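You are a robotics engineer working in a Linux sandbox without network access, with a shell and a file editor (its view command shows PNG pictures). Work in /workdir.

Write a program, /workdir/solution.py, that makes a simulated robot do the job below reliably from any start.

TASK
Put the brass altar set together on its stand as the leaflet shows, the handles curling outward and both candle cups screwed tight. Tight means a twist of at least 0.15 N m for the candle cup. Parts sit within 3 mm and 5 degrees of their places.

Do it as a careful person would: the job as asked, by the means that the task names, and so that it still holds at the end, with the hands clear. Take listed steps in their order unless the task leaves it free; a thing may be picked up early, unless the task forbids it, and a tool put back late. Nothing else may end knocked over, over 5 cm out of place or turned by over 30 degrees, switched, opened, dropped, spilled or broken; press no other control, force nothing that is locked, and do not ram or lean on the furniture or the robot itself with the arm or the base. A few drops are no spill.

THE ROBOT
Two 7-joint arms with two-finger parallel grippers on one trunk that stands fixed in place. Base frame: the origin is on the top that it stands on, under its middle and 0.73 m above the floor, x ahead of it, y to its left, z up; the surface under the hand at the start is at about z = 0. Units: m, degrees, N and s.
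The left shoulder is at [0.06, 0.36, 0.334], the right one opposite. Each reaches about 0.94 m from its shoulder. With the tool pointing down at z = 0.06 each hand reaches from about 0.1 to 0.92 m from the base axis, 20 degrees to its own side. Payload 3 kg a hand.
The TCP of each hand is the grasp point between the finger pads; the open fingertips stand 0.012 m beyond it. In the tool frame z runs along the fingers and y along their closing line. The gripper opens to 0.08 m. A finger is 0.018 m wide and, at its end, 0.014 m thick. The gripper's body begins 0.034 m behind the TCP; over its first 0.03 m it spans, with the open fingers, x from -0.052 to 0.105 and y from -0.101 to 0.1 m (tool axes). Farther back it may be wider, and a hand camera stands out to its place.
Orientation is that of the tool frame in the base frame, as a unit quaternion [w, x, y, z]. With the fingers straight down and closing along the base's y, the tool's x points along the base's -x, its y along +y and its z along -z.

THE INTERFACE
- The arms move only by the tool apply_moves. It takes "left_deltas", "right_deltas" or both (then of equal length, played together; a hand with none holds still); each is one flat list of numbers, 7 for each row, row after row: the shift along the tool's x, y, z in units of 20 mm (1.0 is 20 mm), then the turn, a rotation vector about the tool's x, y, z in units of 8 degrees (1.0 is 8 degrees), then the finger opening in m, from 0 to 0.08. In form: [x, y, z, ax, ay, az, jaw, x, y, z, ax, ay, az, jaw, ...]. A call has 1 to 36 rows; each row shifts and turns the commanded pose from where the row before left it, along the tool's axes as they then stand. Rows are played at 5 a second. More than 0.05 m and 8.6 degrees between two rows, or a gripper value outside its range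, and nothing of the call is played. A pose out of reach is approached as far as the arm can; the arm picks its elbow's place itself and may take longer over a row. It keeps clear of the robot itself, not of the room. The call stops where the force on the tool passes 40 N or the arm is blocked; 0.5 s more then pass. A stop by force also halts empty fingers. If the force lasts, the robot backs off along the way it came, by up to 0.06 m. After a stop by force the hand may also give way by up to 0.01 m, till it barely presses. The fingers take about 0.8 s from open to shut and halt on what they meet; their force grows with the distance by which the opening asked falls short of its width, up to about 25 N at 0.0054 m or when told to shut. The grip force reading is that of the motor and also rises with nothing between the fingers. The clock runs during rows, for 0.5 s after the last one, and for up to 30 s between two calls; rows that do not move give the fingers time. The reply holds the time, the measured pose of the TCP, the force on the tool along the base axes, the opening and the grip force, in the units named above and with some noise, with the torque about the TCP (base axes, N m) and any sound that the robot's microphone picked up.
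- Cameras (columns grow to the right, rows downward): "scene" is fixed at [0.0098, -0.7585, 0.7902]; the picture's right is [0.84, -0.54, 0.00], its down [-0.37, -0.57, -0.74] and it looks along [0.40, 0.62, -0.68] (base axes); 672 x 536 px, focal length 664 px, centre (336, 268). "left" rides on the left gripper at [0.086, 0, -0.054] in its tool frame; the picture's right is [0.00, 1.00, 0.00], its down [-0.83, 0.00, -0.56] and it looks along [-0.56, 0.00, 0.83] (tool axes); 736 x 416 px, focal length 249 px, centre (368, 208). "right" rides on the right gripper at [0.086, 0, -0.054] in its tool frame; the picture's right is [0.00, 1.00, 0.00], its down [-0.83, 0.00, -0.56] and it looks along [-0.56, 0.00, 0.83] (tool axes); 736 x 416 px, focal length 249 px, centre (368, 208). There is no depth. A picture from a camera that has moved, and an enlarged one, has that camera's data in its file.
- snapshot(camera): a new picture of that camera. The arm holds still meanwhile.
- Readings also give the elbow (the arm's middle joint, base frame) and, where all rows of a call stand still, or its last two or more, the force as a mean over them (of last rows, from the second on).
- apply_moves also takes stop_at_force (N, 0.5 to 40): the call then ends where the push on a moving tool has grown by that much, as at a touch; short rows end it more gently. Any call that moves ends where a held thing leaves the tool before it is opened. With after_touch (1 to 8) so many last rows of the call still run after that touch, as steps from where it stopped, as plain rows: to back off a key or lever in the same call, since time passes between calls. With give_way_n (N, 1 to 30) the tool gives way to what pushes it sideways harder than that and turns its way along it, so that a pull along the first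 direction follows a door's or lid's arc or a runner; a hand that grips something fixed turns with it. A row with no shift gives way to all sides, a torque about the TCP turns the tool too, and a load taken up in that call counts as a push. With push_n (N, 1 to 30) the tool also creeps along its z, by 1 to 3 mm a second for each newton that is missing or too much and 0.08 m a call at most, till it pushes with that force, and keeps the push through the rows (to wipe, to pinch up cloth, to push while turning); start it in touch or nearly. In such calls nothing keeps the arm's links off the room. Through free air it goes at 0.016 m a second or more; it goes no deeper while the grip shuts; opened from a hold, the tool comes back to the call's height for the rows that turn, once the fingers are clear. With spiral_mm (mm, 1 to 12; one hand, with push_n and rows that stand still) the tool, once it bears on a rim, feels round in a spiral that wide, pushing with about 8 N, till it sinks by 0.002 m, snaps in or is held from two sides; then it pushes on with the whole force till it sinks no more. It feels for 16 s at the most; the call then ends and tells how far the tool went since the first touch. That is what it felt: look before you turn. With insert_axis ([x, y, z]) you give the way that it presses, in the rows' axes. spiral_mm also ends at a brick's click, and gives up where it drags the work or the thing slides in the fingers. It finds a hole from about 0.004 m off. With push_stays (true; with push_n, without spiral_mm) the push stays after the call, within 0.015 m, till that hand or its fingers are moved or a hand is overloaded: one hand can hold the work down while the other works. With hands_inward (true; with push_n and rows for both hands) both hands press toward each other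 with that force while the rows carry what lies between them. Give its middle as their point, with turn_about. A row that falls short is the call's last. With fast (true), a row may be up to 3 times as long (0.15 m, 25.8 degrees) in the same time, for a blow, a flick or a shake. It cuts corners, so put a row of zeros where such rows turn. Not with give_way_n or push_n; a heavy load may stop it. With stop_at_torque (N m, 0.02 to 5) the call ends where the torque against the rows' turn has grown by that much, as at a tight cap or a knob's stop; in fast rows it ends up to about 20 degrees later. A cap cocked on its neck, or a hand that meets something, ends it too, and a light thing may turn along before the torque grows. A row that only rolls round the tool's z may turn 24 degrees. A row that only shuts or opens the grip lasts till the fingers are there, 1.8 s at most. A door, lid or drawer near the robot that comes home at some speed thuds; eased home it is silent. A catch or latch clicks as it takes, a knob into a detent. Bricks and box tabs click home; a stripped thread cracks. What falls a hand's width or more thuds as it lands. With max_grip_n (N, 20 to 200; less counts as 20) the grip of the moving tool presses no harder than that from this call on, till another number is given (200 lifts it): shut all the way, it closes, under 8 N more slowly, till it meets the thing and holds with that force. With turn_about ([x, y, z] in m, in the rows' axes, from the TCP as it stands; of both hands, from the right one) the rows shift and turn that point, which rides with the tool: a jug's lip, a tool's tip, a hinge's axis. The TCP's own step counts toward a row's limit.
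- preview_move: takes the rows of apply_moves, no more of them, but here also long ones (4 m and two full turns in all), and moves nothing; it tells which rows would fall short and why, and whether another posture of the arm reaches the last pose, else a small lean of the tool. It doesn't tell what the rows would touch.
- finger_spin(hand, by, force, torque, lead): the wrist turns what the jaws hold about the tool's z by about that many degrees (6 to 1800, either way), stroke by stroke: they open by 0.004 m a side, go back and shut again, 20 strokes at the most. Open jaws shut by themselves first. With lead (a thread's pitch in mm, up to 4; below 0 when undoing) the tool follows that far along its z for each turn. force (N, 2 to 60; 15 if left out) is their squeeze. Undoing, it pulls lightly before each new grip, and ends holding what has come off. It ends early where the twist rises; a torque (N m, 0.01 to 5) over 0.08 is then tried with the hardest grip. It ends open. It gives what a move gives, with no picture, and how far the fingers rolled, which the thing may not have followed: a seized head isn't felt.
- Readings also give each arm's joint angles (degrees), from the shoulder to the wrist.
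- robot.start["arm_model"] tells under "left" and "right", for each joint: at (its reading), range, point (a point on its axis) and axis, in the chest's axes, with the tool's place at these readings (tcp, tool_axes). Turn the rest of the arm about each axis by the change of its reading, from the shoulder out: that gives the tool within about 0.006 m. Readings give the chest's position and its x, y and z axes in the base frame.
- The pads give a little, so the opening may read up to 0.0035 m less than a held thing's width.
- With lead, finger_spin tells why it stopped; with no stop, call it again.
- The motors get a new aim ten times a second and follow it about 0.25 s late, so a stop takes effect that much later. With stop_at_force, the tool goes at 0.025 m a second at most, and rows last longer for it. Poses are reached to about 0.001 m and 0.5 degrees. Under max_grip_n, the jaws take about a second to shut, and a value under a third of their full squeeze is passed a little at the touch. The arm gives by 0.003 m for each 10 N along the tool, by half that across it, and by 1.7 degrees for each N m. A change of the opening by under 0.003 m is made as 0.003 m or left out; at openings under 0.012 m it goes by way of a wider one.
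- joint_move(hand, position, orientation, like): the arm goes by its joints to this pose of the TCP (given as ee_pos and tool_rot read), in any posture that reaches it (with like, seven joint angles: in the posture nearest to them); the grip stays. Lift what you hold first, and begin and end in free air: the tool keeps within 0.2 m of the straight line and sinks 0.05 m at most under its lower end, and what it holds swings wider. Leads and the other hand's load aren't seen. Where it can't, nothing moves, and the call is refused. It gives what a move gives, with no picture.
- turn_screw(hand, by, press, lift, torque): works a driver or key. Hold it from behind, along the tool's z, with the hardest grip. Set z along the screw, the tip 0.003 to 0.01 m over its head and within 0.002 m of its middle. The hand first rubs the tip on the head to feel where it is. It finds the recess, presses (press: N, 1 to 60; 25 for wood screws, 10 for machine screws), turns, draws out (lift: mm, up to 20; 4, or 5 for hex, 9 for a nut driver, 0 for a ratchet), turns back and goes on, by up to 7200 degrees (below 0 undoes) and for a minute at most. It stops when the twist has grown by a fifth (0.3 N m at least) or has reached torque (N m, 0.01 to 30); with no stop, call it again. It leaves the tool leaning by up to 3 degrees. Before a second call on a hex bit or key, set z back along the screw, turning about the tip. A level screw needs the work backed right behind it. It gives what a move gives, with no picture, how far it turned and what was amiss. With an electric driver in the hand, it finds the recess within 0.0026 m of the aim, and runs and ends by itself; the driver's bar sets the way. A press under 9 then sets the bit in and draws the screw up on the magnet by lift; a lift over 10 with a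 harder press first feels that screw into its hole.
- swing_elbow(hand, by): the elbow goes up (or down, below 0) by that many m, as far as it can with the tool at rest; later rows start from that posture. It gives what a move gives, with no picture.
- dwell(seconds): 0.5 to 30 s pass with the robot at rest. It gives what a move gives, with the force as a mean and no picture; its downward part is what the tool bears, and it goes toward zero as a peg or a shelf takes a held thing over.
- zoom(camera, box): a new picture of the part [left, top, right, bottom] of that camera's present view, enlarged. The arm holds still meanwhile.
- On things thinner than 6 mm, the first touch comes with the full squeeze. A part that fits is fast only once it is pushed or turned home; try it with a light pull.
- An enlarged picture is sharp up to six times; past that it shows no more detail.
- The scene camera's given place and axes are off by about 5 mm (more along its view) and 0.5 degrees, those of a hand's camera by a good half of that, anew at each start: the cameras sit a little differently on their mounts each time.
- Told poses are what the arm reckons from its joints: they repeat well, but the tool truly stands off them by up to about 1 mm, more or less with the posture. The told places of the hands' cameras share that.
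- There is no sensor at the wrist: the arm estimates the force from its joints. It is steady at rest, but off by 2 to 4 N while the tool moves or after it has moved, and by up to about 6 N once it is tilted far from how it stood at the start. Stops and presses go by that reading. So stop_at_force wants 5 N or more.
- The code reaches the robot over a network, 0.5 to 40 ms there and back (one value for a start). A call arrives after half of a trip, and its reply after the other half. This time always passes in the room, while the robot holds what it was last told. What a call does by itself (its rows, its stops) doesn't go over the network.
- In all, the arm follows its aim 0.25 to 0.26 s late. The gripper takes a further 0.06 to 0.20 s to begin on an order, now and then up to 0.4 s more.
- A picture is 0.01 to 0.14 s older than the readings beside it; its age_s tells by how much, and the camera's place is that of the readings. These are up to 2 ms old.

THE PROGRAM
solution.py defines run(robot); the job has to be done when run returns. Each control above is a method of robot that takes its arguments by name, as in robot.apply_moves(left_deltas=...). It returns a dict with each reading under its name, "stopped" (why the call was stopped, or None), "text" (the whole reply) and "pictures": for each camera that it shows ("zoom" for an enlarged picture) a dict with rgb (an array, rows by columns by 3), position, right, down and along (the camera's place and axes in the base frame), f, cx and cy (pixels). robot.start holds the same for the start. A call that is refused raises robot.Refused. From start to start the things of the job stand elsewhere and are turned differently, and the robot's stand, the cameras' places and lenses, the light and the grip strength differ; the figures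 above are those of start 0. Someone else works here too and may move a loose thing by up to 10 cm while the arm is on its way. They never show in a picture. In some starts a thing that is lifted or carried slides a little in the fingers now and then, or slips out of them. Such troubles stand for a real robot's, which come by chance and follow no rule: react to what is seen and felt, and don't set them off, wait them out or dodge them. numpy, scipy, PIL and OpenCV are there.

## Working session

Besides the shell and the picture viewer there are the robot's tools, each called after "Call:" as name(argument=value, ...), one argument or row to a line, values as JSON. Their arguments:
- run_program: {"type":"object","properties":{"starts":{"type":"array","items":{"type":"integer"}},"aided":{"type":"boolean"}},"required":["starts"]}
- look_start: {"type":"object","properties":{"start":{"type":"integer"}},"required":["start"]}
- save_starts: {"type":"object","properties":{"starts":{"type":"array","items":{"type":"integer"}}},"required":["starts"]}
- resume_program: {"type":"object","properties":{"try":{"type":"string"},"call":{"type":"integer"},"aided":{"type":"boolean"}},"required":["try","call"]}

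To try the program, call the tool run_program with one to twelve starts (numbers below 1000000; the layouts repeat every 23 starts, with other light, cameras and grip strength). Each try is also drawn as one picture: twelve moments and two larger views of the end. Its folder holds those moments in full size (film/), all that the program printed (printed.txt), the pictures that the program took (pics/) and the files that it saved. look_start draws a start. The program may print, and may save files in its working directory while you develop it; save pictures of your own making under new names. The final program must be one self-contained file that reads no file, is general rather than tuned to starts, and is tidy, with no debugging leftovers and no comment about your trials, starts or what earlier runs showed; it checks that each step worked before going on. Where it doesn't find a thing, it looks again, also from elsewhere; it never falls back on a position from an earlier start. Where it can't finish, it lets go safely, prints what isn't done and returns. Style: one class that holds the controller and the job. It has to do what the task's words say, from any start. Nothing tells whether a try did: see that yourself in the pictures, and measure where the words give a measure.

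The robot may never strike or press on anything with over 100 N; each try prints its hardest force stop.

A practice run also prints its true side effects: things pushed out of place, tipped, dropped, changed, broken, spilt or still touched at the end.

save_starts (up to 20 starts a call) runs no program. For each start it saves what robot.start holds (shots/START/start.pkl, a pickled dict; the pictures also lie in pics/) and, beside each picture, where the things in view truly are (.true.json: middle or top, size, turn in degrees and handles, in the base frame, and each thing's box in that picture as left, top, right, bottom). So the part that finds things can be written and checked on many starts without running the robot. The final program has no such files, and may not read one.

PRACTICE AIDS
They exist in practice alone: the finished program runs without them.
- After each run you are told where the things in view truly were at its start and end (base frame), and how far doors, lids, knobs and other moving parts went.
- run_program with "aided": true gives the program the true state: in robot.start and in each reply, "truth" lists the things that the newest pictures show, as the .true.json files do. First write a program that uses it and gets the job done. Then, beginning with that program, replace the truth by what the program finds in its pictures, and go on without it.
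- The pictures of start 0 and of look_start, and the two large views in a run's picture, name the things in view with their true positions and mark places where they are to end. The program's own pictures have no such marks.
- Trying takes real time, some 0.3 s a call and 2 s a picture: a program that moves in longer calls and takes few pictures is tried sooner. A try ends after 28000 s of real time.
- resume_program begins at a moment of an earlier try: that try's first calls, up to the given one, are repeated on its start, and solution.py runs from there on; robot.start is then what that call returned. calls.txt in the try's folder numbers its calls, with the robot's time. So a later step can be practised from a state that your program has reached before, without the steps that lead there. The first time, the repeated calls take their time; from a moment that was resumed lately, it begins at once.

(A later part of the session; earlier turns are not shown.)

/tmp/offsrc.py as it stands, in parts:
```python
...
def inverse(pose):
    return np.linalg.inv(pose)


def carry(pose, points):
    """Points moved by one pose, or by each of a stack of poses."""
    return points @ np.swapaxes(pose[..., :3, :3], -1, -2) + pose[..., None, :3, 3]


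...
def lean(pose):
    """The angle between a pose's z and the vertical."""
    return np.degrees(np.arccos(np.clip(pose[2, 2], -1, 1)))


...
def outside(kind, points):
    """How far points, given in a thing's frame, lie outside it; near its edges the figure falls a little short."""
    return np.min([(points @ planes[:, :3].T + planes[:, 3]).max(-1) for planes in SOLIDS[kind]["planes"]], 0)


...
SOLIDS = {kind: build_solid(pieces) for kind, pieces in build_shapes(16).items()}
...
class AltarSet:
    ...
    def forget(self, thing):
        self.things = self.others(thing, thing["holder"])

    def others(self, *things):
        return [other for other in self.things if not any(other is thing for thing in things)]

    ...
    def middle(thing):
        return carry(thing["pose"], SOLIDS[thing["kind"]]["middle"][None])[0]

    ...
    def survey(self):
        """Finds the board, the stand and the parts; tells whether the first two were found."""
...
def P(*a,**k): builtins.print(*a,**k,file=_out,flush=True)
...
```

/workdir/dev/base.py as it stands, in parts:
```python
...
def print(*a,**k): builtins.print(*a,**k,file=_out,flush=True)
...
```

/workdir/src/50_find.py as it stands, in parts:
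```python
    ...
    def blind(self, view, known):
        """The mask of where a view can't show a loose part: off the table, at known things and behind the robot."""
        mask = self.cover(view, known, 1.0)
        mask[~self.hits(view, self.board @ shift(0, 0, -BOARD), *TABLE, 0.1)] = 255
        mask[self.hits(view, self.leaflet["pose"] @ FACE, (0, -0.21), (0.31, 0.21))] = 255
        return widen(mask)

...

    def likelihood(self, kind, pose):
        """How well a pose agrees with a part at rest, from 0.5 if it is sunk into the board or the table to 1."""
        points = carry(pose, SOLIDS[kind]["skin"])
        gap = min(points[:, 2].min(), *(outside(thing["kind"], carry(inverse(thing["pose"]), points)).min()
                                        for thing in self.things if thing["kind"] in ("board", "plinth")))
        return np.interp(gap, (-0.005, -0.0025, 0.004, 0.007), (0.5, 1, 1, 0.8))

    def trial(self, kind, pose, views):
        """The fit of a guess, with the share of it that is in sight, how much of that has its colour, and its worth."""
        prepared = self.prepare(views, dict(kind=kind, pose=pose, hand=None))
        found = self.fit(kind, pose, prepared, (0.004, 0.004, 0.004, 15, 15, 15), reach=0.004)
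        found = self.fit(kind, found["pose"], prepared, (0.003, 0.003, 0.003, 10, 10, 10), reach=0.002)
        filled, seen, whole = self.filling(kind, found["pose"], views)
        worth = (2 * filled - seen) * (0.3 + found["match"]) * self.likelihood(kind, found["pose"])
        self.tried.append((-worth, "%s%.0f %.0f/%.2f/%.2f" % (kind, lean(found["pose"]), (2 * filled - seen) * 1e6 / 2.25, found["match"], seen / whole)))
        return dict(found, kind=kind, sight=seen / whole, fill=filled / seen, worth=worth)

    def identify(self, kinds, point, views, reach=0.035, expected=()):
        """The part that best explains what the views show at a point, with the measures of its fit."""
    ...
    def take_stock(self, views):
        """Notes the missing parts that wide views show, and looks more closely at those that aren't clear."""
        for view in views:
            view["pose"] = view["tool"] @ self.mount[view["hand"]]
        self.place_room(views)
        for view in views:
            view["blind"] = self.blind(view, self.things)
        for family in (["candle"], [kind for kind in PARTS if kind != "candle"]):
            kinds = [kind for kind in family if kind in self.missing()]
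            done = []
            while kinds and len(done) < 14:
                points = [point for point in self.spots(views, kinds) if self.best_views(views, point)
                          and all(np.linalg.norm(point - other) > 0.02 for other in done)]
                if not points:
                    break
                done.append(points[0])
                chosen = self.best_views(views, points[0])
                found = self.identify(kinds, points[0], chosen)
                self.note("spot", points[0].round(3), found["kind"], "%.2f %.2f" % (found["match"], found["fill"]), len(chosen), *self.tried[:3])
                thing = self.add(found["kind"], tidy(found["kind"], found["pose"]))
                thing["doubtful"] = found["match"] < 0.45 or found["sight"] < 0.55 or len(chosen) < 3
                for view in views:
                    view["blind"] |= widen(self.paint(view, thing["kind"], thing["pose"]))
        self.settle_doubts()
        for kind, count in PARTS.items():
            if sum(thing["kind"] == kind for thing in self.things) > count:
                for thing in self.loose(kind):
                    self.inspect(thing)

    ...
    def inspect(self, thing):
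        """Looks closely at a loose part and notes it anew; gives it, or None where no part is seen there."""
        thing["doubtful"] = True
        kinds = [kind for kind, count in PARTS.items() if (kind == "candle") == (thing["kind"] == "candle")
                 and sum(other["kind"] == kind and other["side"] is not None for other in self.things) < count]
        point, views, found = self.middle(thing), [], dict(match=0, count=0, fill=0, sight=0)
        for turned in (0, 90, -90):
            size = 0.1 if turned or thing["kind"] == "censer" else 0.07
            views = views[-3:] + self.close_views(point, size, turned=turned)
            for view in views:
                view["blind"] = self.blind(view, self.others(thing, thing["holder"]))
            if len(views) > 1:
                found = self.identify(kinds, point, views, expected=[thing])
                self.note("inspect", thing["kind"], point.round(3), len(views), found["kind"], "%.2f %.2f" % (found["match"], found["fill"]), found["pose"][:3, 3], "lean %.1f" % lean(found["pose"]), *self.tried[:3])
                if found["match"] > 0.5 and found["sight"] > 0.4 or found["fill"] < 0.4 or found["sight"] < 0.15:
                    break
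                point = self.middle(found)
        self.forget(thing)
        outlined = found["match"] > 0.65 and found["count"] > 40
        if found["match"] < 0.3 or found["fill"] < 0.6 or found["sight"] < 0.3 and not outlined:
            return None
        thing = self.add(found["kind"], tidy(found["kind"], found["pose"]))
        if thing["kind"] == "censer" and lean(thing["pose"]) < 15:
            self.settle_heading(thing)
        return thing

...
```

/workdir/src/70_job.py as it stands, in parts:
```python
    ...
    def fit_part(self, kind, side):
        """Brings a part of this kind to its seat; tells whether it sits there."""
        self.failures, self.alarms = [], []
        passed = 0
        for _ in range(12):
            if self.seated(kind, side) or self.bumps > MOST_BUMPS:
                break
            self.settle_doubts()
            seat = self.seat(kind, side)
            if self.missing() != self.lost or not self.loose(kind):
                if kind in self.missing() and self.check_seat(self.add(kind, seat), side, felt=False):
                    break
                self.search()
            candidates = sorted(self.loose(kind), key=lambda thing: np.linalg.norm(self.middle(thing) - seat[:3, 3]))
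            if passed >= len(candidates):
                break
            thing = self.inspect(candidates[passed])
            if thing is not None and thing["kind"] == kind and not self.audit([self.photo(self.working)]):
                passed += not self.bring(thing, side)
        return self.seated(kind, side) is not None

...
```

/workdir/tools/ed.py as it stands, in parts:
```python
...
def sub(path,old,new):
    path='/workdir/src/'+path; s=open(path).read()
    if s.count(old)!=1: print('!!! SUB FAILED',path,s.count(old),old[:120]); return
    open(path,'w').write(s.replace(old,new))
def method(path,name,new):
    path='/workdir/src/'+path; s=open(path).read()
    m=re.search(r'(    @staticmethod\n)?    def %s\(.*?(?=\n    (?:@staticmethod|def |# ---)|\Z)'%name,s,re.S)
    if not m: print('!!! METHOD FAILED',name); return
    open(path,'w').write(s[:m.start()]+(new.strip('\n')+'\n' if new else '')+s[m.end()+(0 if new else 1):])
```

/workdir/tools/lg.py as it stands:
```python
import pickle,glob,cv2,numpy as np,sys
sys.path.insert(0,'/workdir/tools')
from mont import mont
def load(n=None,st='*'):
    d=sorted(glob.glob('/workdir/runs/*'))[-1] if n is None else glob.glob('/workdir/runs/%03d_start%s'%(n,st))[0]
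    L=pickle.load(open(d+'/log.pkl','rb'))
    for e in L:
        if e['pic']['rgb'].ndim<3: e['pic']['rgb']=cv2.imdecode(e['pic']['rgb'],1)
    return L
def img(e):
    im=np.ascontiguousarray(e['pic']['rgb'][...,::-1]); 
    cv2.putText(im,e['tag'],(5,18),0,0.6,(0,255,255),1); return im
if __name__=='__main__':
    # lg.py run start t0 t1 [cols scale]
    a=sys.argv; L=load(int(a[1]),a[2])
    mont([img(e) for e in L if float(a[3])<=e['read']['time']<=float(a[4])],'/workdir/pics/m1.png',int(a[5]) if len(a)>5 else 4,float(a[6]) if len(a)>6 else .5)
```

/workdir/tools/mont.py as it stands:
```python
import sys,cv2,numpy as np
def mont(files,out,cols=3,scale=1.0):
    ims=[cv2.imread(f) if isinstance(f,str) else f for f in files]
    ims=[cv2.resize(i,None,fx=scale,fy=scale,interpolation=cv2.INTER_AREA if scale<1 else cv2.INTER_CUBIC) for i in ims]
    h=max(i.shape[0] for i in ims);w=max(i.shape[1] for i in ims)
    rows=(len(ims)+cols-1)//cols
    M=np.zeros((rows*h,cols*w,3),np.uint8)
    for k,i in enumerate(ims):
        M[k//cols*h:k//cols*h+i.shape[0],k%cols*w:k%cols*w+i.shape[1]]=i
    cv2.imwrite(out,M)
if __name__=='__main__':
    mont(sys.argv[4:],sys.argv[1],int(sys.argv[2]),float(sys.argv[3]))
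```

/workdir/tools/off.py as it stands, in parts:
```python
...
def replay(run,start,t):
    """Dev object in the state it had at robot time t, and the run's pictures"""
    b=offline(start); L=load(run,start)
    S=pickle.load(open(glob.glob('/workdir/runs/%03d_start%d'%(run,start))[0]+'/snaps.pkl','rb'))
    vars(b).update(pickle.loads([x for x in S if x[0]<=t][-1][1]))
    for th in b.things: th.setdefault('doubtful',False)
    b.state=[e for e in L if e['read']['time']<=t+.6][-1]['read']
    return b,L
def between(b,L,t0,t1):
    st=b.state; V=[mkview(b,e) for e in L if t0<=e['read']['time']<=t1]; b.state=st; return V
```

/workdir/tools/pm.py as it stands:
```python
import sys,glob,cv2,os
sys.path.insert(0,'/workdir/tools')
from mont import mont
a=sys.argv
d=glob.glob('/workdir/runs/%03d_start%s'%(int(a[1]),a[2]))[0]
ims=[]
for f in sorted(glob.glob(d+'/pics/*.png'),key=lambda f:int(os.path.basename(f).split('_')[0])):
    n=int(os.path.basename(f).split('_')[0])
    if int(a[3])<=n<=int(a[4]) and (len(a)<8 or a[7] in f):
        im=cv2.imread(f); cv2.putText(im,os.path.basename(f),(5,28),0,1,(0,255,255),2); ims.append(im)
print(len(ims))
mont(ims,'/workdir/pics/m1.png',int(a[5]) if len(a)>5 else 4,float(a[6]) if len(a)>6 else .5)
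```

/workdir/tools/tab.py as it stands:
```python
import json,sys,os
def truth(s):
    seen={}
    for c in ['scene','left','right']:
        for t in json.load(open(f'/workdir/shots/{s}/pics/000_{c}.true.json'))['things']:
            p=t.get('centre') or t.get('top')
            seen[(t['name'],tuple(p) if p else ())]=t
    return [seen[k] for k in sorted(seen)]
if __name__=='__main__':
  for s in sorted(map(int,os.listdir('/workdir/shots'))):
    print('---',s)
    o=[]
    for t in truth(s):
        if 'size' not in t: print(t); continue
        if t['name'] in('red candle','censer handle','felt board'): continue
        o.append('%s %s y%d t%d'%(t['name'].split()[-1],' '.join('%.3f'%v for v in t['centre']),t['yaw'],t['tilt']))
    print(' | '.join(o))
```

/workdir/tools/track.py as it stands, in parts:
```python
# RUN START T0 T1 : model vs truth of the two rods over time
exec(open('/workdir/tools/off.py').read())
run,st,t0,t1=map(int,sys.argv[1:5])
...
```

```bash
cd /workdir && cat tools/off.py; python3 tools/pm.py 50 157 105 276 6 0.35
```

```text
import sys,pickle,types,os,glob,time
sys.path.insert(0,'/workdir/tools')
from tab import truth
os.chdir('/tmp')
src=''.join(open(f).read() for f in sorted(glob.glob('/workdir/src/*.py')) if '99_' not in f)+open('/workdir/dev/common.py').read()
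open('/tmp/offsrc.py','w').write(src)
exec(compile(src,'/tmp/offsrc.py','exec'))
def P(*a,**k): print(*a,**k)
def offline(s):
    d=pickle.load(open(f'/workdir/shots/{s%23}/start.pkl','rb')); d['truth']=[t for t in truth(s%23) if 'size' in t]
    return Dev(types.SimpleNamespace(start=d))
from lg import load
from mont import mont
def mkview(b,e):
    b.state=e['read']; b.tag=e['tag']; return b.view_of(e['cam'],e['pic'])
def overlay(b,view,th,size=0.06,px=240):
    uv,d=b.project(view,b.middle(th)); k=px/(2*size*view['f']/d)
    M=np.array([[k,0,px/2-k*uv[0]],[0,k,px/2-k*uv[1]]])
    im=np.ascontiguousarray(view['rgb'][...,::-1]).clip(0,255).astype(np.uint8)
    if 'blind' in view: im[view['blind']>0]//=2
    im=cv2.warpAffine(im,M,(px,px),flags=cv2.INTER_CUBIC)
    v=b.prepare([view],th)[0]; p,n=b.outline(v,th['kind'],th['pose'])
    if len(p)<3: return im
    uv,d=b.project(v,carry(th['pose'],p)); o,c=b.edges(v,th['kind'],uv,n,3)
    for a,nn,oo,cc in zip(uv,n,o,c):
        f=lambda q:((M[:,:2]@q+M[:,2])*8).round().astype(int).tolist()
        cv2.circle(im,f(a),8,(255,255,0) if cc>.3 else (0,0,255),-1,cv2.LINE_AA,3)
        if cc>.3: cv2.line(im,f(a),f(a+nn*oo),(255,0,255),1,cv2.LINE_AA,3)
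    return im
def replay(run,start,t):
    """Dev object in the state it had at robot time t, and the run's pictures"""
    b=offline(start); L=load(run,start)
    S=pickle.load(open(glob.glob('/workdir/runs/%03d_start%d'%(run,start))[0]+'/snaps.pkl','rb'))
    vars(b).update(pickle.loads([x for x in S if x[0]<=t][-1][1]))
    for th in b.things: th.setdefault('doubtful',False)
    b.state=[e for e in L if e['read']['time']<=t+.6][-1]['read']
    return b,L
def between(b,L,t0,t1):
    st=b.state; V=[mkview(b,e) for e in L if t0<=e['read']['time']<=t1]; b.state=st; return V
40
```

View /workdir/pics/m1.png

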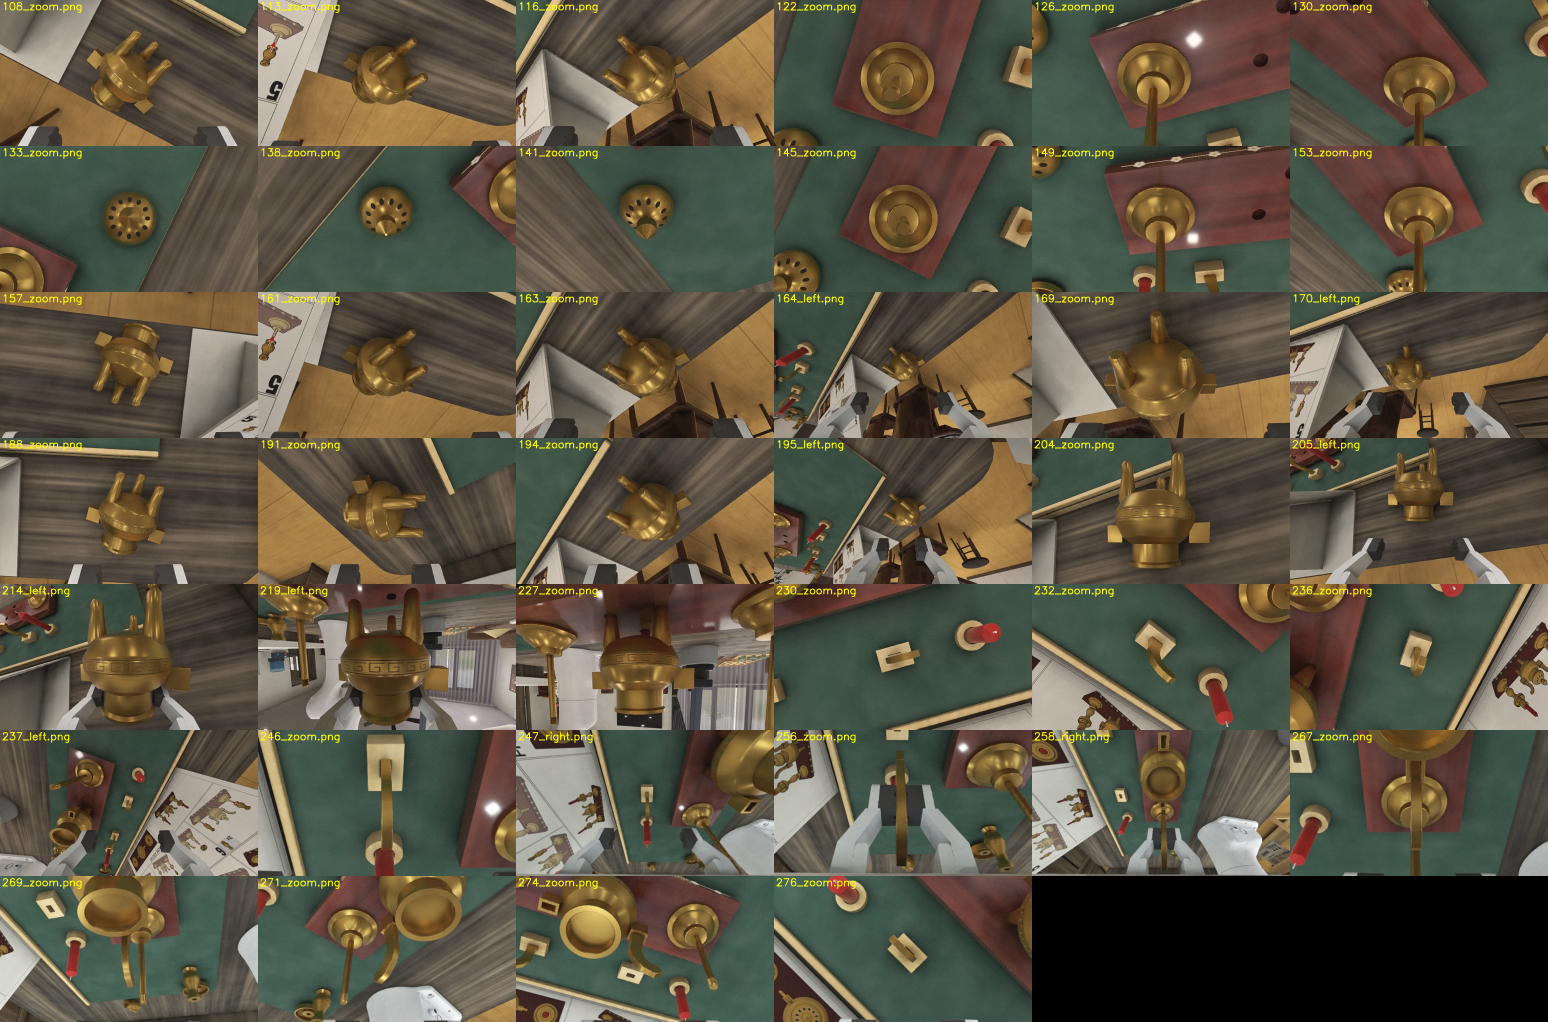

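```bash
cd /workdir && cat dev/full.py dev/common.py | head -120; cat build.sh; cat dev/e46.py
```

```text
def job(b):
    b.run()
    if b.truth:
        b.visit('left',b.stand['pose'][:3,3]+.1*Z,0,50,.35); b.photo('left')
        P('TRUTH',[(t['name'].split()[-1],t['centre'],t['tilt']) for t in b.truth if kindof(t)])
        b.work_with('right')

import pickle, time, builtins
_out=open('out.txt','w')
def P(*a,**k): builtins.print(*a,**k,file=_out,flush=True)
np.set_printoptions(precision=3,suppress=True,linewidth=200)
def dirn(az,el):
    a,e=np.radians([az,el]); return np.array([np.cos(a)*np.cos(e),np.sin(a)*np.cos(e),-np.sin(e)])
class Dev(AltarSet):
    def __init__(s,robot):
        s.snaps=[]; s.log=[]; s.tag=''; s.truth=robot.start.get('truth'); s.t0=time.time()
        pics=robot.start.setdefault('pictures',{})
        for h in HANDS:
            if h not in pics: pics[h]=robot.snapshot(camera=h)['pictures'][h]
        super().__init__(robot)
    def note(s,*a): s.tag=' '.join(map(str,a[:2]))[:20]; P('[%.0f %.0f]'%(s.state['time'],time.time()-s.t0),*a)
    def call(s,control,**k):
        s.snaps.append((s.state['time'],pickle.dumps({a:v for a,v in vars(s).items() if a not in('robot','state','log','snaps','t0','truth','arms','survey','loose')})))
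        r=super().call(control,**k)
        if r.get('truth'):
            s.truth=r['truth']
        if r.get('pictures'):
            for c,p in r['pictures'].items():
                s.log.append(dict(pic=dict(p,rgb=cv2.imencode('.jpg',p['rgb'],[1,95,cv2.IMWRITE_JPEG_SAMPLING_FACTOR,cv2.IMWRITE_JPEG_SAMPLING_FACTOR_444])[1]),cam=k.get('camera'),tag='%.0f %s'%(s.state['time'],s.tag),truth=r.get('truth'),read={a:v for a,v in s.state.items() if a not in('pictures','truth','text')}))
        return r
    def show(s,h,tag=''):
        r=s.state; T=s.tool(h)
        s.note(tag,h,T[:3,3],'F',r[h+'_force'],'w',r[h+'_grip_width'],'q',s.joints(h).round(0).astype(int),(r['stopped'] or '')[:90])
    def true(s,name,side=0):
        c=[t for t in s.truth if name in t['name']]
        c.sort(key=lambda t:-side*t['centre'][1]); return c[0]
    def zoomat(s,h,Pt,size,tag=''):
        s.tag=tag
        d=carry(inverse(s.tool(h)@MOUNT),np.array([Pt]))[0]
        u=368+248.8*d[0]/d[2]; v=208+248.8*d[1]/d[2]; hh=min(248.8*size/d[2]/2,208); w=hh*736/416
        u=np.clip(u,w,736-w); v=np.clip(v,hh,416-hh)
        return s.call('zoom',camera=h,box=[int(u-w),int(v-hh),int(u+w),int(v+hh)])['pictures']['zoom']
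    def snap(s,h,tag=''):
        s.tag=tag; return s.call('snapshot',camera=h)['pictures'][h]
    def aimed(s,Pt,az,el,dist,roll=0):
        d=dirn(az,el); r=dirn(az+90,0); C=shift(np.array(Pt)-d*dist); C[:3,:3]=np.c_[r,np.cross(d,r),d]
        return C@turn(Z,roll)@inverse(MOUNT)
    def restore(s,n,start=None):
        import glob
        S=pickle.load(open(glob.glob('/workdir/runs/%03d_'%n+('*' if start is None else 'start%d'%start))[0]+'/snaps.pkl','rb'))
        t,d=[x for x in S if x[0]<=s.state['time']+.02][-1]
        vars(s).update(pickle.loads(d)); s.note('restored',t)
    def shot_truth(s,n):
        import json
        s.truth=[t for c in('scene','left','right') for t in json.load(open(f'/workdir/shots/{n%23}/pics/000_{c}.true.json'))['things'] if 'size' in t]
    def true_room(s):
        seen=set()
        for t in s.truth:
            k=kindof(t); key=(t['name'],tuple(t.get('centre',())))
            if key in seen: continue
            seen.add(key)
            if 'leaflet' in t['name']: s.leaflet=s.add('leaflet',shift(t['centre'][0],t['centre'][1],0)@turn(Z,t['yaw']+90))
            if not k: continue
            th=s.add(k,tpose(t))
            if k=='stand':
                s.stand=th; s.board=th['pose'].copy()
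                for o in('board','furniture'): s.add(o,s.board)
        s.add('mast',np.eye(4))
    def of(s,kind,side=0):
        return max((t for t in s.things if t['kind']==kind),key=lambda t:side*t['pose'][1,3])
def kindof(t): return {k:k for k in('stand','censer','lid','stem','pan','cup','candle','handle')}.get(t['name'].split()[-1])
def tpose(t):
    k=kindof(t); c=np.array(t['centre'])
    H=dict(censer=.103,lid=.055,stem=.066,pan=.018,cup=.036,candle=.075,handle=.07,stand=.146)[k]
    if k=='stand': return shift(c[0],c[1],.012)
    if k=='censer': R=turn(Z,t['yaw']+90) if t['tilt']<10 else turn(Y,t['tilt'])
    elif k=='handle': return shift(c)@turn(Z,t['yaw']-90)@shift(0,-.007,-.035)
    else: R=turn(Z,t['yaw'])@turn(Y,t['tilt'])
    return shift(c)@R@shift(0,0,-H/2)
def run(robot):
    b=Dev(robot)
    try: job(b)
    finally:
        pickle.dump(b.log,open('log.pkl','wb'))
        b.call('dwell',seconds=.5); pickle.dump(b.snaps,open('snaps.pkl','wb'))
#!/bin/bash
cd /workdir
if [ -n "$1" ]; then cat $(ls src/*.py | grep -v 99_) dev/common.py "$@" > solution.py; else cat src/*.py > solution.py; fi
python3 -m py_compile solution.py
def job(b):
    h='right'
    def tr(): b.photo(h); P([(t['name'].split()[-1],t['centre'],t['yaw']) for t in b.truth if kindof(t) in('stand','cup')])
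    b.show(h,'start'); P(b.robot.start['text'].split(']]')[-1][:500]); P(b.robot.start['right_torque']); tr()
```

```bash
cd /workdir && cat > dev/e51.py <<'E'
def job(b):
    b.survey()
    for t in b.things: P(t['kind'],b.middle(t),'%.0f'%lean(t['pose']))
    P(b.stand['pose'])
E
./build.sh dev/e51.py && echo ok
```

```text
ok
```

Call:
run_program(
  starts=[157],
  aided=true,
)

```text
start 157: the program ran to its end; ended at 168 s after 108 calls; force stops 0; side effects: none; picture: runs/051_start157/film.png
truly, at the start (base frame, m): brass censer middle [0.615, 0.397, 0.042], turned 75.0 degrees; censer handle middle [0.4, 0.177, 0.049], turned 90.0 degrees; censer handle middle [0.4, 0.013, 0.049], turned -90.0 degrees; censer lid middle [0.207, -0.134, 0.04], turned 145.0 degrees; candlestick stem middle [0.221, 0.407, 0.045], turned -74.0 degrees; drip pan middle [0.213, 0.476, 0.021], turned 5.0 degrees; red candle middle [0.4, 0.255, 0.05], turned -90.0 degrees; candlestick stem middle [0.458, -0.285, 0.045], turned 36.0 degrees; drip pan middle [0.414, -0.214, 0.021], turned 85.0 degrees; red candle middle [0.4, -0.065, 0.05], turned -90.0 degrees; candle cup middle [0.375, 0.562, 0.014], turned 38.0 degrees; candle cup middle [0.394, -0.317, 0.026], turned 76.0 degrees; altar set leaflet middle [0.59, 0.095, 0.133], turned -90.0 degrees; felt board middle [0.325, 0.095, 0.014], turned -90.0 degrees; rosewood stand middle [0.285, 0.095, 0.085], turned -90.0 degrees
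truly, at the end (base frame, m): brass censer middle [0.615, 0.397, 0.042], turned 75.0 degrees; censer handle middle [0.4, 0.177, 0.049], turned 90.0 degrees; censer handle middle [0.4, 0.013, 0.049], turned -90.0 degrees; censer lid middle [0.207, -0.134, 0.04], turned 145.0 degrees; candlestick stem middle [0.221, 0.407, 0.045], turned -74.0 degrees; drip pan middle [0.213, 0.476, 0.021], turned 5.0 degrees; red candle middle [0.4, 0.255, 0.05], turned -90.0 degrees; candlestick stem middle [0.458, -0.285, 0.045], turned 36.0 degrees; drip pan middle [0.414, -0.214, 0.021], turned 85.0 degrees; red candle middle [0.4, -0.065, 0.05], turned -90.0 degrees; candle cup middle [0.375, 0.562, 0.014], turned 38.0 degrees; candle cup middle [0.394, -0.317, 0.026], turned 76.0 degrees; rosewood stand middle [0.285, 0.095, 0.085], turned -90.0 degrees; felt board middle [0.325, 0.095, 0.014], turned -90.0 degrees; altar set leaflet middle [0.59, 0.095, 0.133], turned -90.0 degrees
```

```bash
cd /workdir && cp final_v4.py solution.py; cut -c1-190 runs/051_start157/out.txt
```

```text
[51 44] calibrated right 5 0.92 [0.285 0.096 0.013] [-3.14  -0.256 -2.374]
[88 77] calibrated left 5 0.89 [0.286 0.095 0.012] [ 0.776 -2.108  1.647]
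[102 92] spot [0.4   0.256 0.045] candle 0.65 0.66 5 candle0 844/0.65/1.00
[102 93] spot [ 0.4   -0.064  0.045] candle 0.76 0.65 5 candle0 933/0.76/1.00
[102 96] spot [0.62  0.393 0.026] censer 0.58 0.94 2 censer112 3374/0.58/0.69 censer112 3357/0.57/0.69 censer104 3550/0.52/0.69
[102 101] spot [0.213 0.477 0.022] pan 0.62 0.95 5 pan4 5936/0.62/1.00 pan175 5197/0.58/1.00 pan19 4842/0.49/1.00
[102 106] spot [ 0.415 -0.215  0.023] pan 0.71 0.93 5 pan3 5966/0.71/1.00 pan12 5447/0.70/1.00 pan13 5387/0.68/1.00
[102 112] spot [ 0.207 -0.135  0.023] lid 0.48 0.87 5 lid2 5045/0.48/1.00 lid7 4874/0.48/1.00 lid4 4991/0.46/1.00
[102 116] spot [ 0.461 -0.287  0.029] stem 0.80 0.85 5 stem1 3190/0.80/1.00 cup8 2471/0.46/1.00 stem179 1754/0.43/1.00
[102 121] spot [0.221 0.408 0.031] stem 0.60 0.89 5 stem0 3364/0.60/0.75 cup3 2969/0.51/0.94 cup177 2266/0.54/0.94
[102 126] spot [0.374 0.564 0.015] cup 0.45 0.88 5 cup90 2399/0.45/1.00 cup89 2395/0.45/1.00 cup89 2374/0.45/1.00
[102 131] spot [ 0.396 -0.321  0.023] cup 0.52 0.85 5 cup87 1996/0.52/1.00 cup87 1996/0.50/1.00 cup91 1950/0.52/1.00
[102 136] spot [0.401 0.021 0.039] handle 0.69 0.79 5 handle1 1106/0.69/0.99 handle1 1102/0.70/0.99 handle1 1085/0.70/0.99
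[102 141] spot [0.401 0.17  0.043] handle 0.66 0.71 5 handle1 729/0.66/1.00 handle0 717/0.66/1.00 handle1 713/0.64/1.00
[102 142] spot [ 0.277 -0.007  0.027] handle 0.45 0.82 1 handle103 37/0.45/0.30 handle90 34/0.50/0.32 handle90 34/0.42/0.31
[144 174] inspect censer [0.617 0.398 0.043] 3 censer 0.75 0.96 [0.57  0.411 0.057] lean 108.8 censer109 5644/0.75/0.84 censer109 5644/0.75/0.84 censer109 5644/0.75/0.84
[164 193] inspect handle [ 0.288 -0.036  0.026] 3 pan 0.62 0.77 [ 0.286 -0.039  0.019] lean 30.5 pan31 17/0.62/0.01 lid26 14/0.71/0.01 pan152 13/0.73/0.01
mast [-0.03  0.    0.55] 0
stand [0.286 0.095 0.099] 0
plinth [0.286 0.095 0.024] 0
board [0.327 0.095 0.014] 0
furniture [ 0.487  0.245 -0.193] 0
leaflet [0.589 0.097 0.138] 0
candle [0.401 0.255 0.05 ] 0
ring [0.401 0.255 0.019] 0
candle [ 0.4   -0.065  0.05 ] 0
ring [ 0.4   -0.065  0.019] 0
pan [0.213 0.477 0.02 ] 4
pan [ 0.414 -0.213  0.021] 3
lid [ 0.207 -0.134  0.04 ] 0
stem [ 0.459 -0.285  0.045] 0
stem [0.222 0.408 0.045] 0
cup [0.376 0.564 0.013] 90
cup [ 0.395 -0.318  0.026] 87
handle [0.4   0.013 0.05 ] 0
block [0.4  0.02 0.02] 0
handle [0.401 0.178 0.05 ] 0
block [0.401 0.17  0.02 ] 0
censer [0.617 0.398 0.041] 109
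[[ 1.     0.001  0.     0.286]
 [-0.001  1.     0.     0.095]
 [ 0.     0.     1.     0.012]
 [ 0.     0.     0.     1.   ]]
```

```bash
cd /workdir && cat tools/ed.py; cat > /tmp/e.py <<'E'
exec(open('/workdir/tools/ed.py').read())
method('50_find.py','likelihood','''    def least_gap(self, kind, pose, *bases):
        """The least gap between a part in a pose and the table with the things of some kinds; below 0 if sunk in."""
        points = carry(pose, SOLIDS[kind]["skin"])
        return min(points[:, 2].min(), *(outside(thing["kind"], carry(inverse(thing["pose"]), points)).min()
                                         for thing in self.things if thing["kind"] in bases))
''')
sub('50_find.py','''        worth = (2 * filled - seen) * (0.3 + found["match"]) * self.likelihood(kind, found["pose"])
''','''        gap = self.least_gap(kind, found["pose"], "board", "plinth")
        at_rest = np.interp(gap, (-0.005, -0.0025, 0.004, 0.007), (0.5, 1, 1, 0.8))
        worth = (2 * filled - seen) * (0.3 + found["match"]) * at_rest
''')
sub('50_find.py','''        outlined = found["match"] > 0.65 and found["count"] > 40
''','''        outlined = (found["match"] > 0.65 and found["count"] > 40
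                    and self.least_gap(found["kind"], found["pose"], "plinth", "stand") > -0.006)
''')
sub('70_job.py','''            if passed >= len(candidates):
                break
''','''            if passed >= len(candidates):
                for thing in candidates:
                    self.forget(thing)
                break
''')
sub('70_job.py','''        """Brings a part of this kind to its seat; tells whether it sits there."""
''','''        """Brings a part of this kind to its seat; tells whether it sits there. Where none can be taken, they are all
        forgotten, so that the next attempt looks for them anew."""
''')
E
python3 /tmp/e.py; grep -n "likelihood" src/*.py dev/common.py; cat > /tmp/t.py <<'E'
exec(open('/workdir/tools/off.py').read())
b,L=replay(51,157,145); b.note=lambda *a:0
V=between(b,L,146,165); print(len(V))
g=[t for t in b.things if t['kind']=='handle' and t['doubtful']][0]
for v in V: v['blind']=b.blind(v,b.others(g,g['holder']))
for kinds in (['lid'],['pan'],['cup'],['stem'],['handle'],['censer']):
    f=b.identify(kinds,b.middle(g),V)
    print(kinds,'%.2f'%f['match'],f['count'],'%.2f %.2f'%(f['fill'],f['sight']),'%.4f'%b.least_gap(f['kind'],f['pose'],'plinth','stand'))
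E
python3 /tmp/t.py
```

```text
import re
def sub(path,old,new):
    path='/workdir/src/'+path; s=open(path).read()
    if s.count(old)!=1: print('!!! SUB FAILED',path,s.count(old),old[:120]); return
    open(path,'w').write(s.replace(old,new))
def method(path,name,new):
    path='/workdir/src/'+path; s=open(path).read()
    m=re.search(r'(    @staticmethod\n)?    def %s\(.*?(?=\n    (?:@staticmethod|def |# ---)|\Z)'%name,s,re.S)
    if not m: print('!!! METHOD FAILED',name); return
    open(path,'w').write(s[:m.start()]+(new.strip('\n')+'\n' if new else '')+s[m.end()+(0 if new else 1):])
3
['lid'] 0.64 115 0.72 0.01 -0.0118
['pan'] 0.59 56 0.78 0.01 -0.0119
['cup'] 0.01 194 0.00 0.16 -0.0068
['stem'] 0.07 85 0.03 0.04 -0.0119
['handle'] 0.15 199 0.05 0.13 -0.0082
['censer'] 0.00 652 0.00 0.81 -0.0020
```

```bash
cd /workdir
./build.sh dev/full.py && echo ok; cat tools/sumup.sh
```

```text
ok
#!/bin/bash
# RUN : short summary of each start
for d in /workdir/runs/$(printf %03d $1)_start*; do
 echo "== $(basename $d): $(tail -1 $d/printed.txt | cut -c1-120) | lost $(grep -c LOST $d/out.txt) spiral $(grep -c spiral $d/out.txt) askew $(grep -c 'askew' $d/out.txt) gone $(grep -c '] gone' $d/out.txt) wrongw $(grep -c 'wrong width' $d/out.txt) stopped $(grep -c 'travel stopped' $d/out.txt) refused $(grep -c 'refused' $d/out.txt) lowered $(grep -c lowered $d/out.txt) seatNone $(grep -c 'seat [a-z]* None' $d/out.txt) notthere $(grep -c 'not there' $d/out.txt)"
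done
```

Call:
run_program(
  starts=[150,153,157],
  aided=true,
)

```text
start 150: the program ran to its end; ended at 1415 s after 947 calls; force stops 0; side effects: none; picture: runs/052_start150/film.png
truly, at the start (base frame, m): brass censer middle [0.618, 0.387, 0.042], turned -112.0 degrees; censer handle middle [0.45, 0.226, 0.049], turned 90.0 degrees; censer handle middle [0.45, 0.063, 0.049], turned -90.0 degrees; censer lid middle [0.246, -0.125, 0.04], turned 119.0 degrees; candlestick stem middle [0.33, 0.365, 0.045], turned -90.0 degrees; drip pan middle [0.271, 0.477, 0.021], turned -40.0 degrees; red candle middle [0.45, 0.305, 0.05], turned -90.0 degrees; candlestick stem middle [0.473, -0.253, 0.045], turned 174.0 degrees; drip pan middle [0.359, -0.159, 0.021], turned -110.0 degrees; red candle middle [0.45, -0.015, 0.05], turned -90.0 degrees; candle cup middle [0.44, 0.537, 0.026], turned 179.0 degrees; candle cup middle [0.38, -0.282, 0.026], turned -8.0 degrees; altar set leaflet middle [0.637, 0.14, 0.133], turned -89.0 degrees; felt board middle [0.375, 0.145, 0.014], turned -90.0 degrees; rosewood stand middle [0.335, 0.145, 0.085], turned -90.0 degrees; herb spinner crank middle [0.503, 0.885, 0.248], turned to -0.0 degrees (shut 0.0, open 360.0)
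truly, at the end (base frame, m): brass censer middle [0.329, 0.144, 0.081], turned -90.0 degrees; censer handle middle [0.33, 0.196, 0.13], turned 90.0 degrees; censer handle middle [0.329, 0.092, 0.13], turned -90.0 degrees; censer lid middle [0.328, 0.144, 0.152], turned 134.0 degrees; candlestick stem middle [0.331, 0.266, 0.097], turned -91.0 degrees; drip pan middle [0.331, 0.266, 0.139], turned -43.0 degrees; red candle middle [0.331, 0.266, 0.201], turned -164.0 degrees; candlestick stem middle [0.33, 0.022, 0.097], turned 174.0 degrees; drip pan middle [0.329, 0.021, 0.139], turned -95.0 degrees; red candle middle [0.328, 0.022, 0.201], turned 60.0 degrees; candle cup middle [0.331, 0.266, 0.164], turned -67.0 degrees; candle cup middle [0.329, 0.022, 0.164], turned -61.0 degrees; herb spinner crank middle [0.503, 0.885, 0.248], turned to -0.0 degrees (shut 0.0, open 360.0); lime middle [0.23, 0.83, 0.111], turned -80.0 degrees; kumquat middle [0.31, 0.83, 0.105], turned -93.0 degrees
truly, parts that move: herb spinner crank turns from 0 (shut) to 360 (open) degrees: -0 at the start, -0 to -0 on the way, -0 at the end
The pan slipped out of the fingers.
The altar set is assembled.

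start 153: the program ran to its end; ended at 1014 s after 682 calls; force stops 0; side effects: none; picture: runs/052_start153/film.png
truly, at the start (base frame, m): brass censer middle [0.485, 0.385, 0.064], turned 70.0 degrees; censer handle middle [0.45, 0.127, 0.049], turned 90.0 degrees; censer handle middle [0.45, -0.037, 0.049], turned -90.0 degrees; censer lid middle [0.31, -0.402, 0.034], turned 139.0 degrees; candlestick stem middle [0.254, 0.399, 0.045], turned 32.0 degrees; drip pan middle [0.266, 0.333, 0.021], turned -84.0 degrees; red candle middle [0.45, 0.205, 0.05], turned -90.0 degrees; candlestick stem middle [0.359, -0.226, 0.045], turned -38.0 degrees; drip pan middle [0.447, -0.349, 0.021], turned -2.0 degrees; red candle middle [0.45, -0.115, 0.05], turned -90.0 degrees; candle cup middle [0.37, 0.434, 0.026], turned 171.0 degrees; candle cup middle [0.379, -0.284, 0.026], turned -114.0 degrees; altar set leaflet middle [0.642, 0.028, 0.133], turned -90.0 degrees; rosewood stand middle [0.335, 0.045, 0.085], turned -90.0 degrees; felt board middle [0.375, 0.045, 0.014], turned -90.0 degrees
truly, at the end (base frame, m): brass censer middle [0.334, 0.045, 0.081], turned -90.0 degrees; censer handle middle [0.334, 0.097, 0.13], turned 90.0 degrees; censer handle middle [0.334, -0.007, 0.13], turned -90.0 degrees; censer lid middle [0.333, 0.046, 0.152], turned -136.0 degrees; candlestick stem middle [0.334, 0.168, 0.097], turned 10.0 degrees; drip pan middle [0.333, 0.167, 0.139], turned -53.0 degrees; red candle middle [0.334, 0.168, 0.201], turned -105.0 degrees; candlestick stem middle [0.334, -0.077, 0.097], turned -37.0 degrees; drip pan middle [0.335, -0.077, 0.139], turned 43.0 degrees; red candle middle [0.335, -0.077, 0.201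], turned -90.0 degrees; candle cup middle [0.334, 0.167, 0.164], turned -18.0 degrees; candle cup middle [0.334, -0.077, 0.164], turned -21.0 degrees; herb spinner crank middle [0.503, 0.785, 0.248], turned to -0.0 degrees (shut 0.0, open 360.0); lime middle [0.23, 0.73, 0.111], turned -80.0 degrees; kumquat middle [0.31, 0.73, 0.105], turned -93.0 degrees; sponge middle [0.25, 0.82, 0.106]
truly, parts that move: herb spinner crank turns from 0 (shut) to 360 (open) degrees: -0 at the start, -0 to -0 on the way, -0 at the end
The altar set is assembled.

start 157: the program ran to its end; ended at 1431 s after 924 calls; force stops 0; side effects: none; picture: runs/052_start157/film.png
truly, at the start (base frame, m): brass censer middle [0.615, 0.397, 0.042], turned 75.0 degrees; censer handle middle [0.4, 0.177, 0.049], turned 90.0 degrees; censer handle middle [0.4, 0.013, 0.049], turned -90.0 degrees; censer lid middle [0.207, -0.134, 0.04], turned 145.0 degrees; candlestick stem middle [0.221, 0.407, 0.045], turned -74.0 degrees; drip pan middle [0.213, 0.476, 0.021], turned 5.0 degrees; red candle middle [0.4, 0.255, 0.05], turned -90.0 degrees; candlestick stem middle [0.458, -0.285, 0.045], turned 36.0 degrees; drip pan middle [0.414, -0.214, 0.021], turned 85.0 degrees; red candle middle [0.4, -0.065, 0.05], turned -90.0 degrees; candle cup middle [0.375, 0.562, 0.014], turned 38.0 degrees; candle cup middle [0.394, -0.317, 0.026], turned 76.0 degrees; altar set leaflet middle [0.59, 0.095, 0.133], turned -90.0 degrees; felt board middle [0.325, 0.095, 0.014], turned -90.0 degrees; rosewood stand middle [0.285, 0.095, 0.085], turned -90.0 degrees
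truly, at the end (base frame, m): brass censer middle [0.284, 0.096, 0.081], turned -90.0 degrees; censer handle middle [0.284, 0.148, 0.13], turned 90.0 degrees; censer handle middle [0.284, 0.043, 0.13], turned -90.0 degrees; censer lid middle [0.283, 0.095, 0.152], turned 129.0 degrees; candlestick stem middle [0.286, 0.217, 0.097], turned -67.0 degrees; drip pan middle [0.285, 0.217, 0.139], turned 5.0 degrees; red candle middle [0.285, 0.217, 0.201], turned -135.0 degrees; candlestick stem middle [0.285, -0.026, 0.097], turned 37.0 degrees; drip pan middle [0.285, -0.027, 0.139], turned 90.0 degrees; red candle middle [0.284, -0.027, 0.201], turned -75.0 degrees; candle cup middle [0.285, 0.217, 0.164], turned 156.0 degrees; candle cup middle [0.285, -0.027, 0.164], turned -30.0 degrees
The censer slipped out of the fingers.
The pan slipped out of the fingers.
The altar set is assembled.
```

```bash
cd /workdir; python3 tools/final.py && cp solution.py final_v5.py; diff final_v4.py final_v5.py; tools/sumup.sh 52; ls runs | tail -5
```

```text
1831 lines
947,948c947,948
<     def likelihood(self, kind, pose):
<         """How well a pose agrees with a part at rest, from 0.5 if it is sunk into the board or the table to 1."""
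---
>     def least_gap(self, kind, pose, *bases):
>         """The least gap between a part in a pose and the table with the things of some kinds; below 0 if sunk in."""
950,952c950,951
<         gap = min(points[:, 2].min(), *(outside(thing["kind"], carry(inverse(thing["pose"]), points)).min()
<                                         for thing in self.things if thing["kind"] in ("board", "plinth")))
<         return np.interp(gap, (-0.005, -0.0025, 0.004, 0.007), (0.5, 1, 1, 0.8))
---
>         return min(points[:, 2].min(), *(outside(thing["kind"], carry(inverse(thing["pose"]), points)).min()
>                                          for thing in self.things if thing["kind"] in bases))
960c959,961
<         worth = (2 * filled - seen) * (0.3 + found["match"]) * self.likelihood(kind, found["pose"])
---
>         gap = self.least_gap(kind, found["pose"], "board", "plinth")
>         at_rest = np.interp(gap, (-0.005, -0.0025, 0.004, 0.007), (0.5, 1, 1, 0.8))
>         worth = (2 * filled - seen) * (0.3 + found["match"]) * at_rest
1178c1179,1180
<         outlined = found["match"] > 0.65 and found["count"] > 40
---
>         outlined = (found["match"] > 0.65 and found["count"] > 40
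>                     and self.least_gap(found["kind"], found["pose"], "plinth", "stand") > -0.006)
1731c1733,1734
<         """Brings a part of this kind to its seat; tells whether it sits there."""
---
>         """Brings a part of this kind to its seat; tells whether it sits there. Where none can be taken, they are all
>         forgotten, so that the next attempt looks for them anew."""
1744a1748,1749
>                 for thing in candidates:
>                     self.forget(thing)
== 052_start150: The altar set is assembled. | lost 1 spiral 0 askew 6 gone 1 wrongw 0 stopped 0 refused 0 lowered 1 seatNone 0 notthere 2
== 052_start153: The altar set is assembled. | lost 0 spiral 0 askew 7 gone 0 wrongw 0 stopped 0 refused 0 lowered 0 seatNone 0 notthere 0
== 052_start157: The altar set is assembled. | lost 2 spiral 0 askew 7 gone 0 wrongw 0 stopped 0 refused 0 lowered 2 seatNone 0 notthere 2
050_start158
051_start157
052_start150
052_start153
052_start157
```

```bash
cd /workdir && grep -n -E "LOST|CAUGHT|spiral|askew|gone|wrong width|stopped|refused|lowered|seat [a-z]* None|not there|=======|looked|pull" runs/052_start150/out.txt | cut -c1-170
```

```text
16:[156 202] ======= censer 0
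18:[176 229] pull censer 6 [ 0. 70.  0.] 40
22:[200 247] pulled [-0.075  0.681  1.1  ] left [0.587 0.448 0.088] F [0.2, -3.6, 2.1] w 0.012 q [-18  23   4 129  52  34 -31] 
33:[257 309] set down [-0.009  0.141 -0.179] left [0.493 0.427 0.103] F [-1.1, -0.9, -6.0] w 0.051 q [-24  49   2  94  24 113  16] stopped in row 2 (left hand): the force
36:[286 337] gone censer [0.492 0.425 0.063] 0.013362867065067773
40:[311 361] askew? 0.00 1209 [0.457 0.468 6.549] lean 0.9 fill 0.00
41:[311 361] not there censer
53:[384 437] pressed [ 0.   0.2 -0. ] miss [ 0.3  0.6 -0.1] left [0.337 0.145 0.125] F [0.4, -1.4, -4.1] w 0.0513 q [  34   -2   -2  155   23   43 -151] stopped in row 7 
56:[386 439] ======= handle 1
68:[431 489] pressed [0.4 1.4 0.1] miss [ 0.4 -0.2  0.2] right [0.335 0.191 0.143] F [-0.8, 0.8, 2.1] w 0.006 q [ 62  25   2 114  -1  40 -26] stopped in row 6 (right hand
71:[444 502] askew? 0.98 315 [ 0.542 -0.416  0.203] lean 0.3 fill 0.86
73:[444 502] ======= handle -1
85:[479 545] pressed [0.6 0.3 0.8] miss [0.5 0.1 0.1] right [0.336 0.102 0.144] F [-0.9, 2.2, 1.5] w 0.006 q [ 58  16   1 128  -3  38 -29] stopped in row 6 (right hand): 
88:[491 556] askew? 0.78 157 [-0.584 -1.14   0.502] lean 1.2 fill 0.91
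90:[491 556] ======= lid 0
101:[534 598] pressed [-0.2  0.6  0.9] miss [-0.3 -0.2 -0.7] right [0.335 0.147 0.17 ] F [-2.0, 1.0, 3.0] w 0.0177 q [  58   36    4   89   -1   88 -178] stopped in row 8
104:[536 601] ======= stem 1
116:[587 648] pressed [ 0.6 -0.  -0.2] miss [-0.1  0.2 -0. ] left [0.337 0.267 0.092] F [0.7, -1.1, -0.6] w 0.0324 q [ 10  12   1 146  14  66   7] stopped in row 6 (left 
119:[610 665] askew? 0.84 331 [ 0.981 -0.468 -0.053] lean 0.2 fill 0.82
121:[610 665] ======= stem -1
133:[658 710] pressed [ 0.9 -0.1  0.5] miss [0.5 0.5 0.1] left [0.336 0.023 0.129] F [0.0, -1.1, 0.9] w 0.0204 q [ 51   4  -1 150  -1  26  81] stopped in row 5 (left hand
136:[660 713] ======= pan 1
142:[696 743] lifted left [0.274 0.478 0.088] F [-1.4, -0.7, -3.2] w 0.0438 q [-29   8   0 153   1  63   0] stopped in row 5 (left hand): the held thing left the tool; th
143:[698 745] lowered left [0.275 0.478 0.043] F [0.3, -1.5, 0.6] w 0.0 q [-28  17  -1 152   1  56   0] stopped in row 12 (left hand): the force on the tool changed by as
144:[698 745] LOST pan
147:[716 759] askew? 0.00 437 [-0.032 -0.035 15.599] lean 4.0 fill 0.00
148:[716 759] not there pan
171:[880 900] pressed [ 0.5 -0.2  0.2] miss [-0.2 -0.2  0.5] left [0.337 0.268 0.146] F [0.2, -1.2, 0.5] w 0.054 q [  4   0   0 151  25  70  17] stopped in row 5 (left ha
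174:[883 903] ======= pan -1
186:[925 945] pressed [ 0.3 -0.7  0.8] miss [-0.  -0.2  0.3] left [0.335 0.022 0.146] F [0.5, -0.2, 2.2] w 0.0552 q [ 49   1   2 150  -2  29  83] stopped in row 5 (left h
189:[928 948] ======= cup 1
201:[967 990] pressed [-0.3 -0.1  0.8] miss [-0.   0.3 -0.2] left [0.338 0.266 0.178] F [-0.5, -1.0, 0.3] w 0.027 q [  16   10    1  136    2   92 -179] stopped in row 6 
208:[1080 1153] spun 387.0  fingers rolled: 387.0 strokes: 5 stopped: the twist at the wrist rose to the torque asked for right [0.335 0.267 0.176] F [-1.5, 0.3, 0.3] w 0
210:[1088 1160] ======= cup -1
222:[1140 1211] pressed [ 0.7 -0.6 -0.1] miss [-0.  -0.5 -0.5] left [0.338 0.019 0.178] F [3.6, -1.3, 0.3] w 0.0264 q [  47   43    8   89   -9  123 -181] stopped in row 
229:[1257 1404] spun 509.0  fingers rolled: 509.0 strokes: 6 stopped: the twist at the wrist rose to the torque asked for left [0.329 0.022 0.178] F [0.9, -0.4, 1.1] w 0.
231:[1270 1414] ======= candle 1
245:[1322 1466] looked True 3
250:[1332 1481] pressed [-0.2  0.1  1.2] miss [-0.4  0.   0. ] right [0.331 0.266 0.221] F [-1.2, 3.0, 2.1] w 0.0153 q [ 64  24   2 106  10  37 -32] stopped in row 6 (rig
253:[1335 1486] ======= candle -1
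267:[1379 1530] looked True 3
273:[1386 1541] pressed [ 1.  -0.1  1.2] miss [ 0.1 -0.   0.5] right [0.329 0.022 0.221] F [0.4, 0.9, 1.0] w 0.0153 q [ 56  -4  -1 142   0  42  71] stopped in row 5 (righ
276:[1389 1544] ======= review
285:[1398 1554] askew? 0.97 262 [-0.391 -0.231  1.427] lean 0.2 fill 0.92
```

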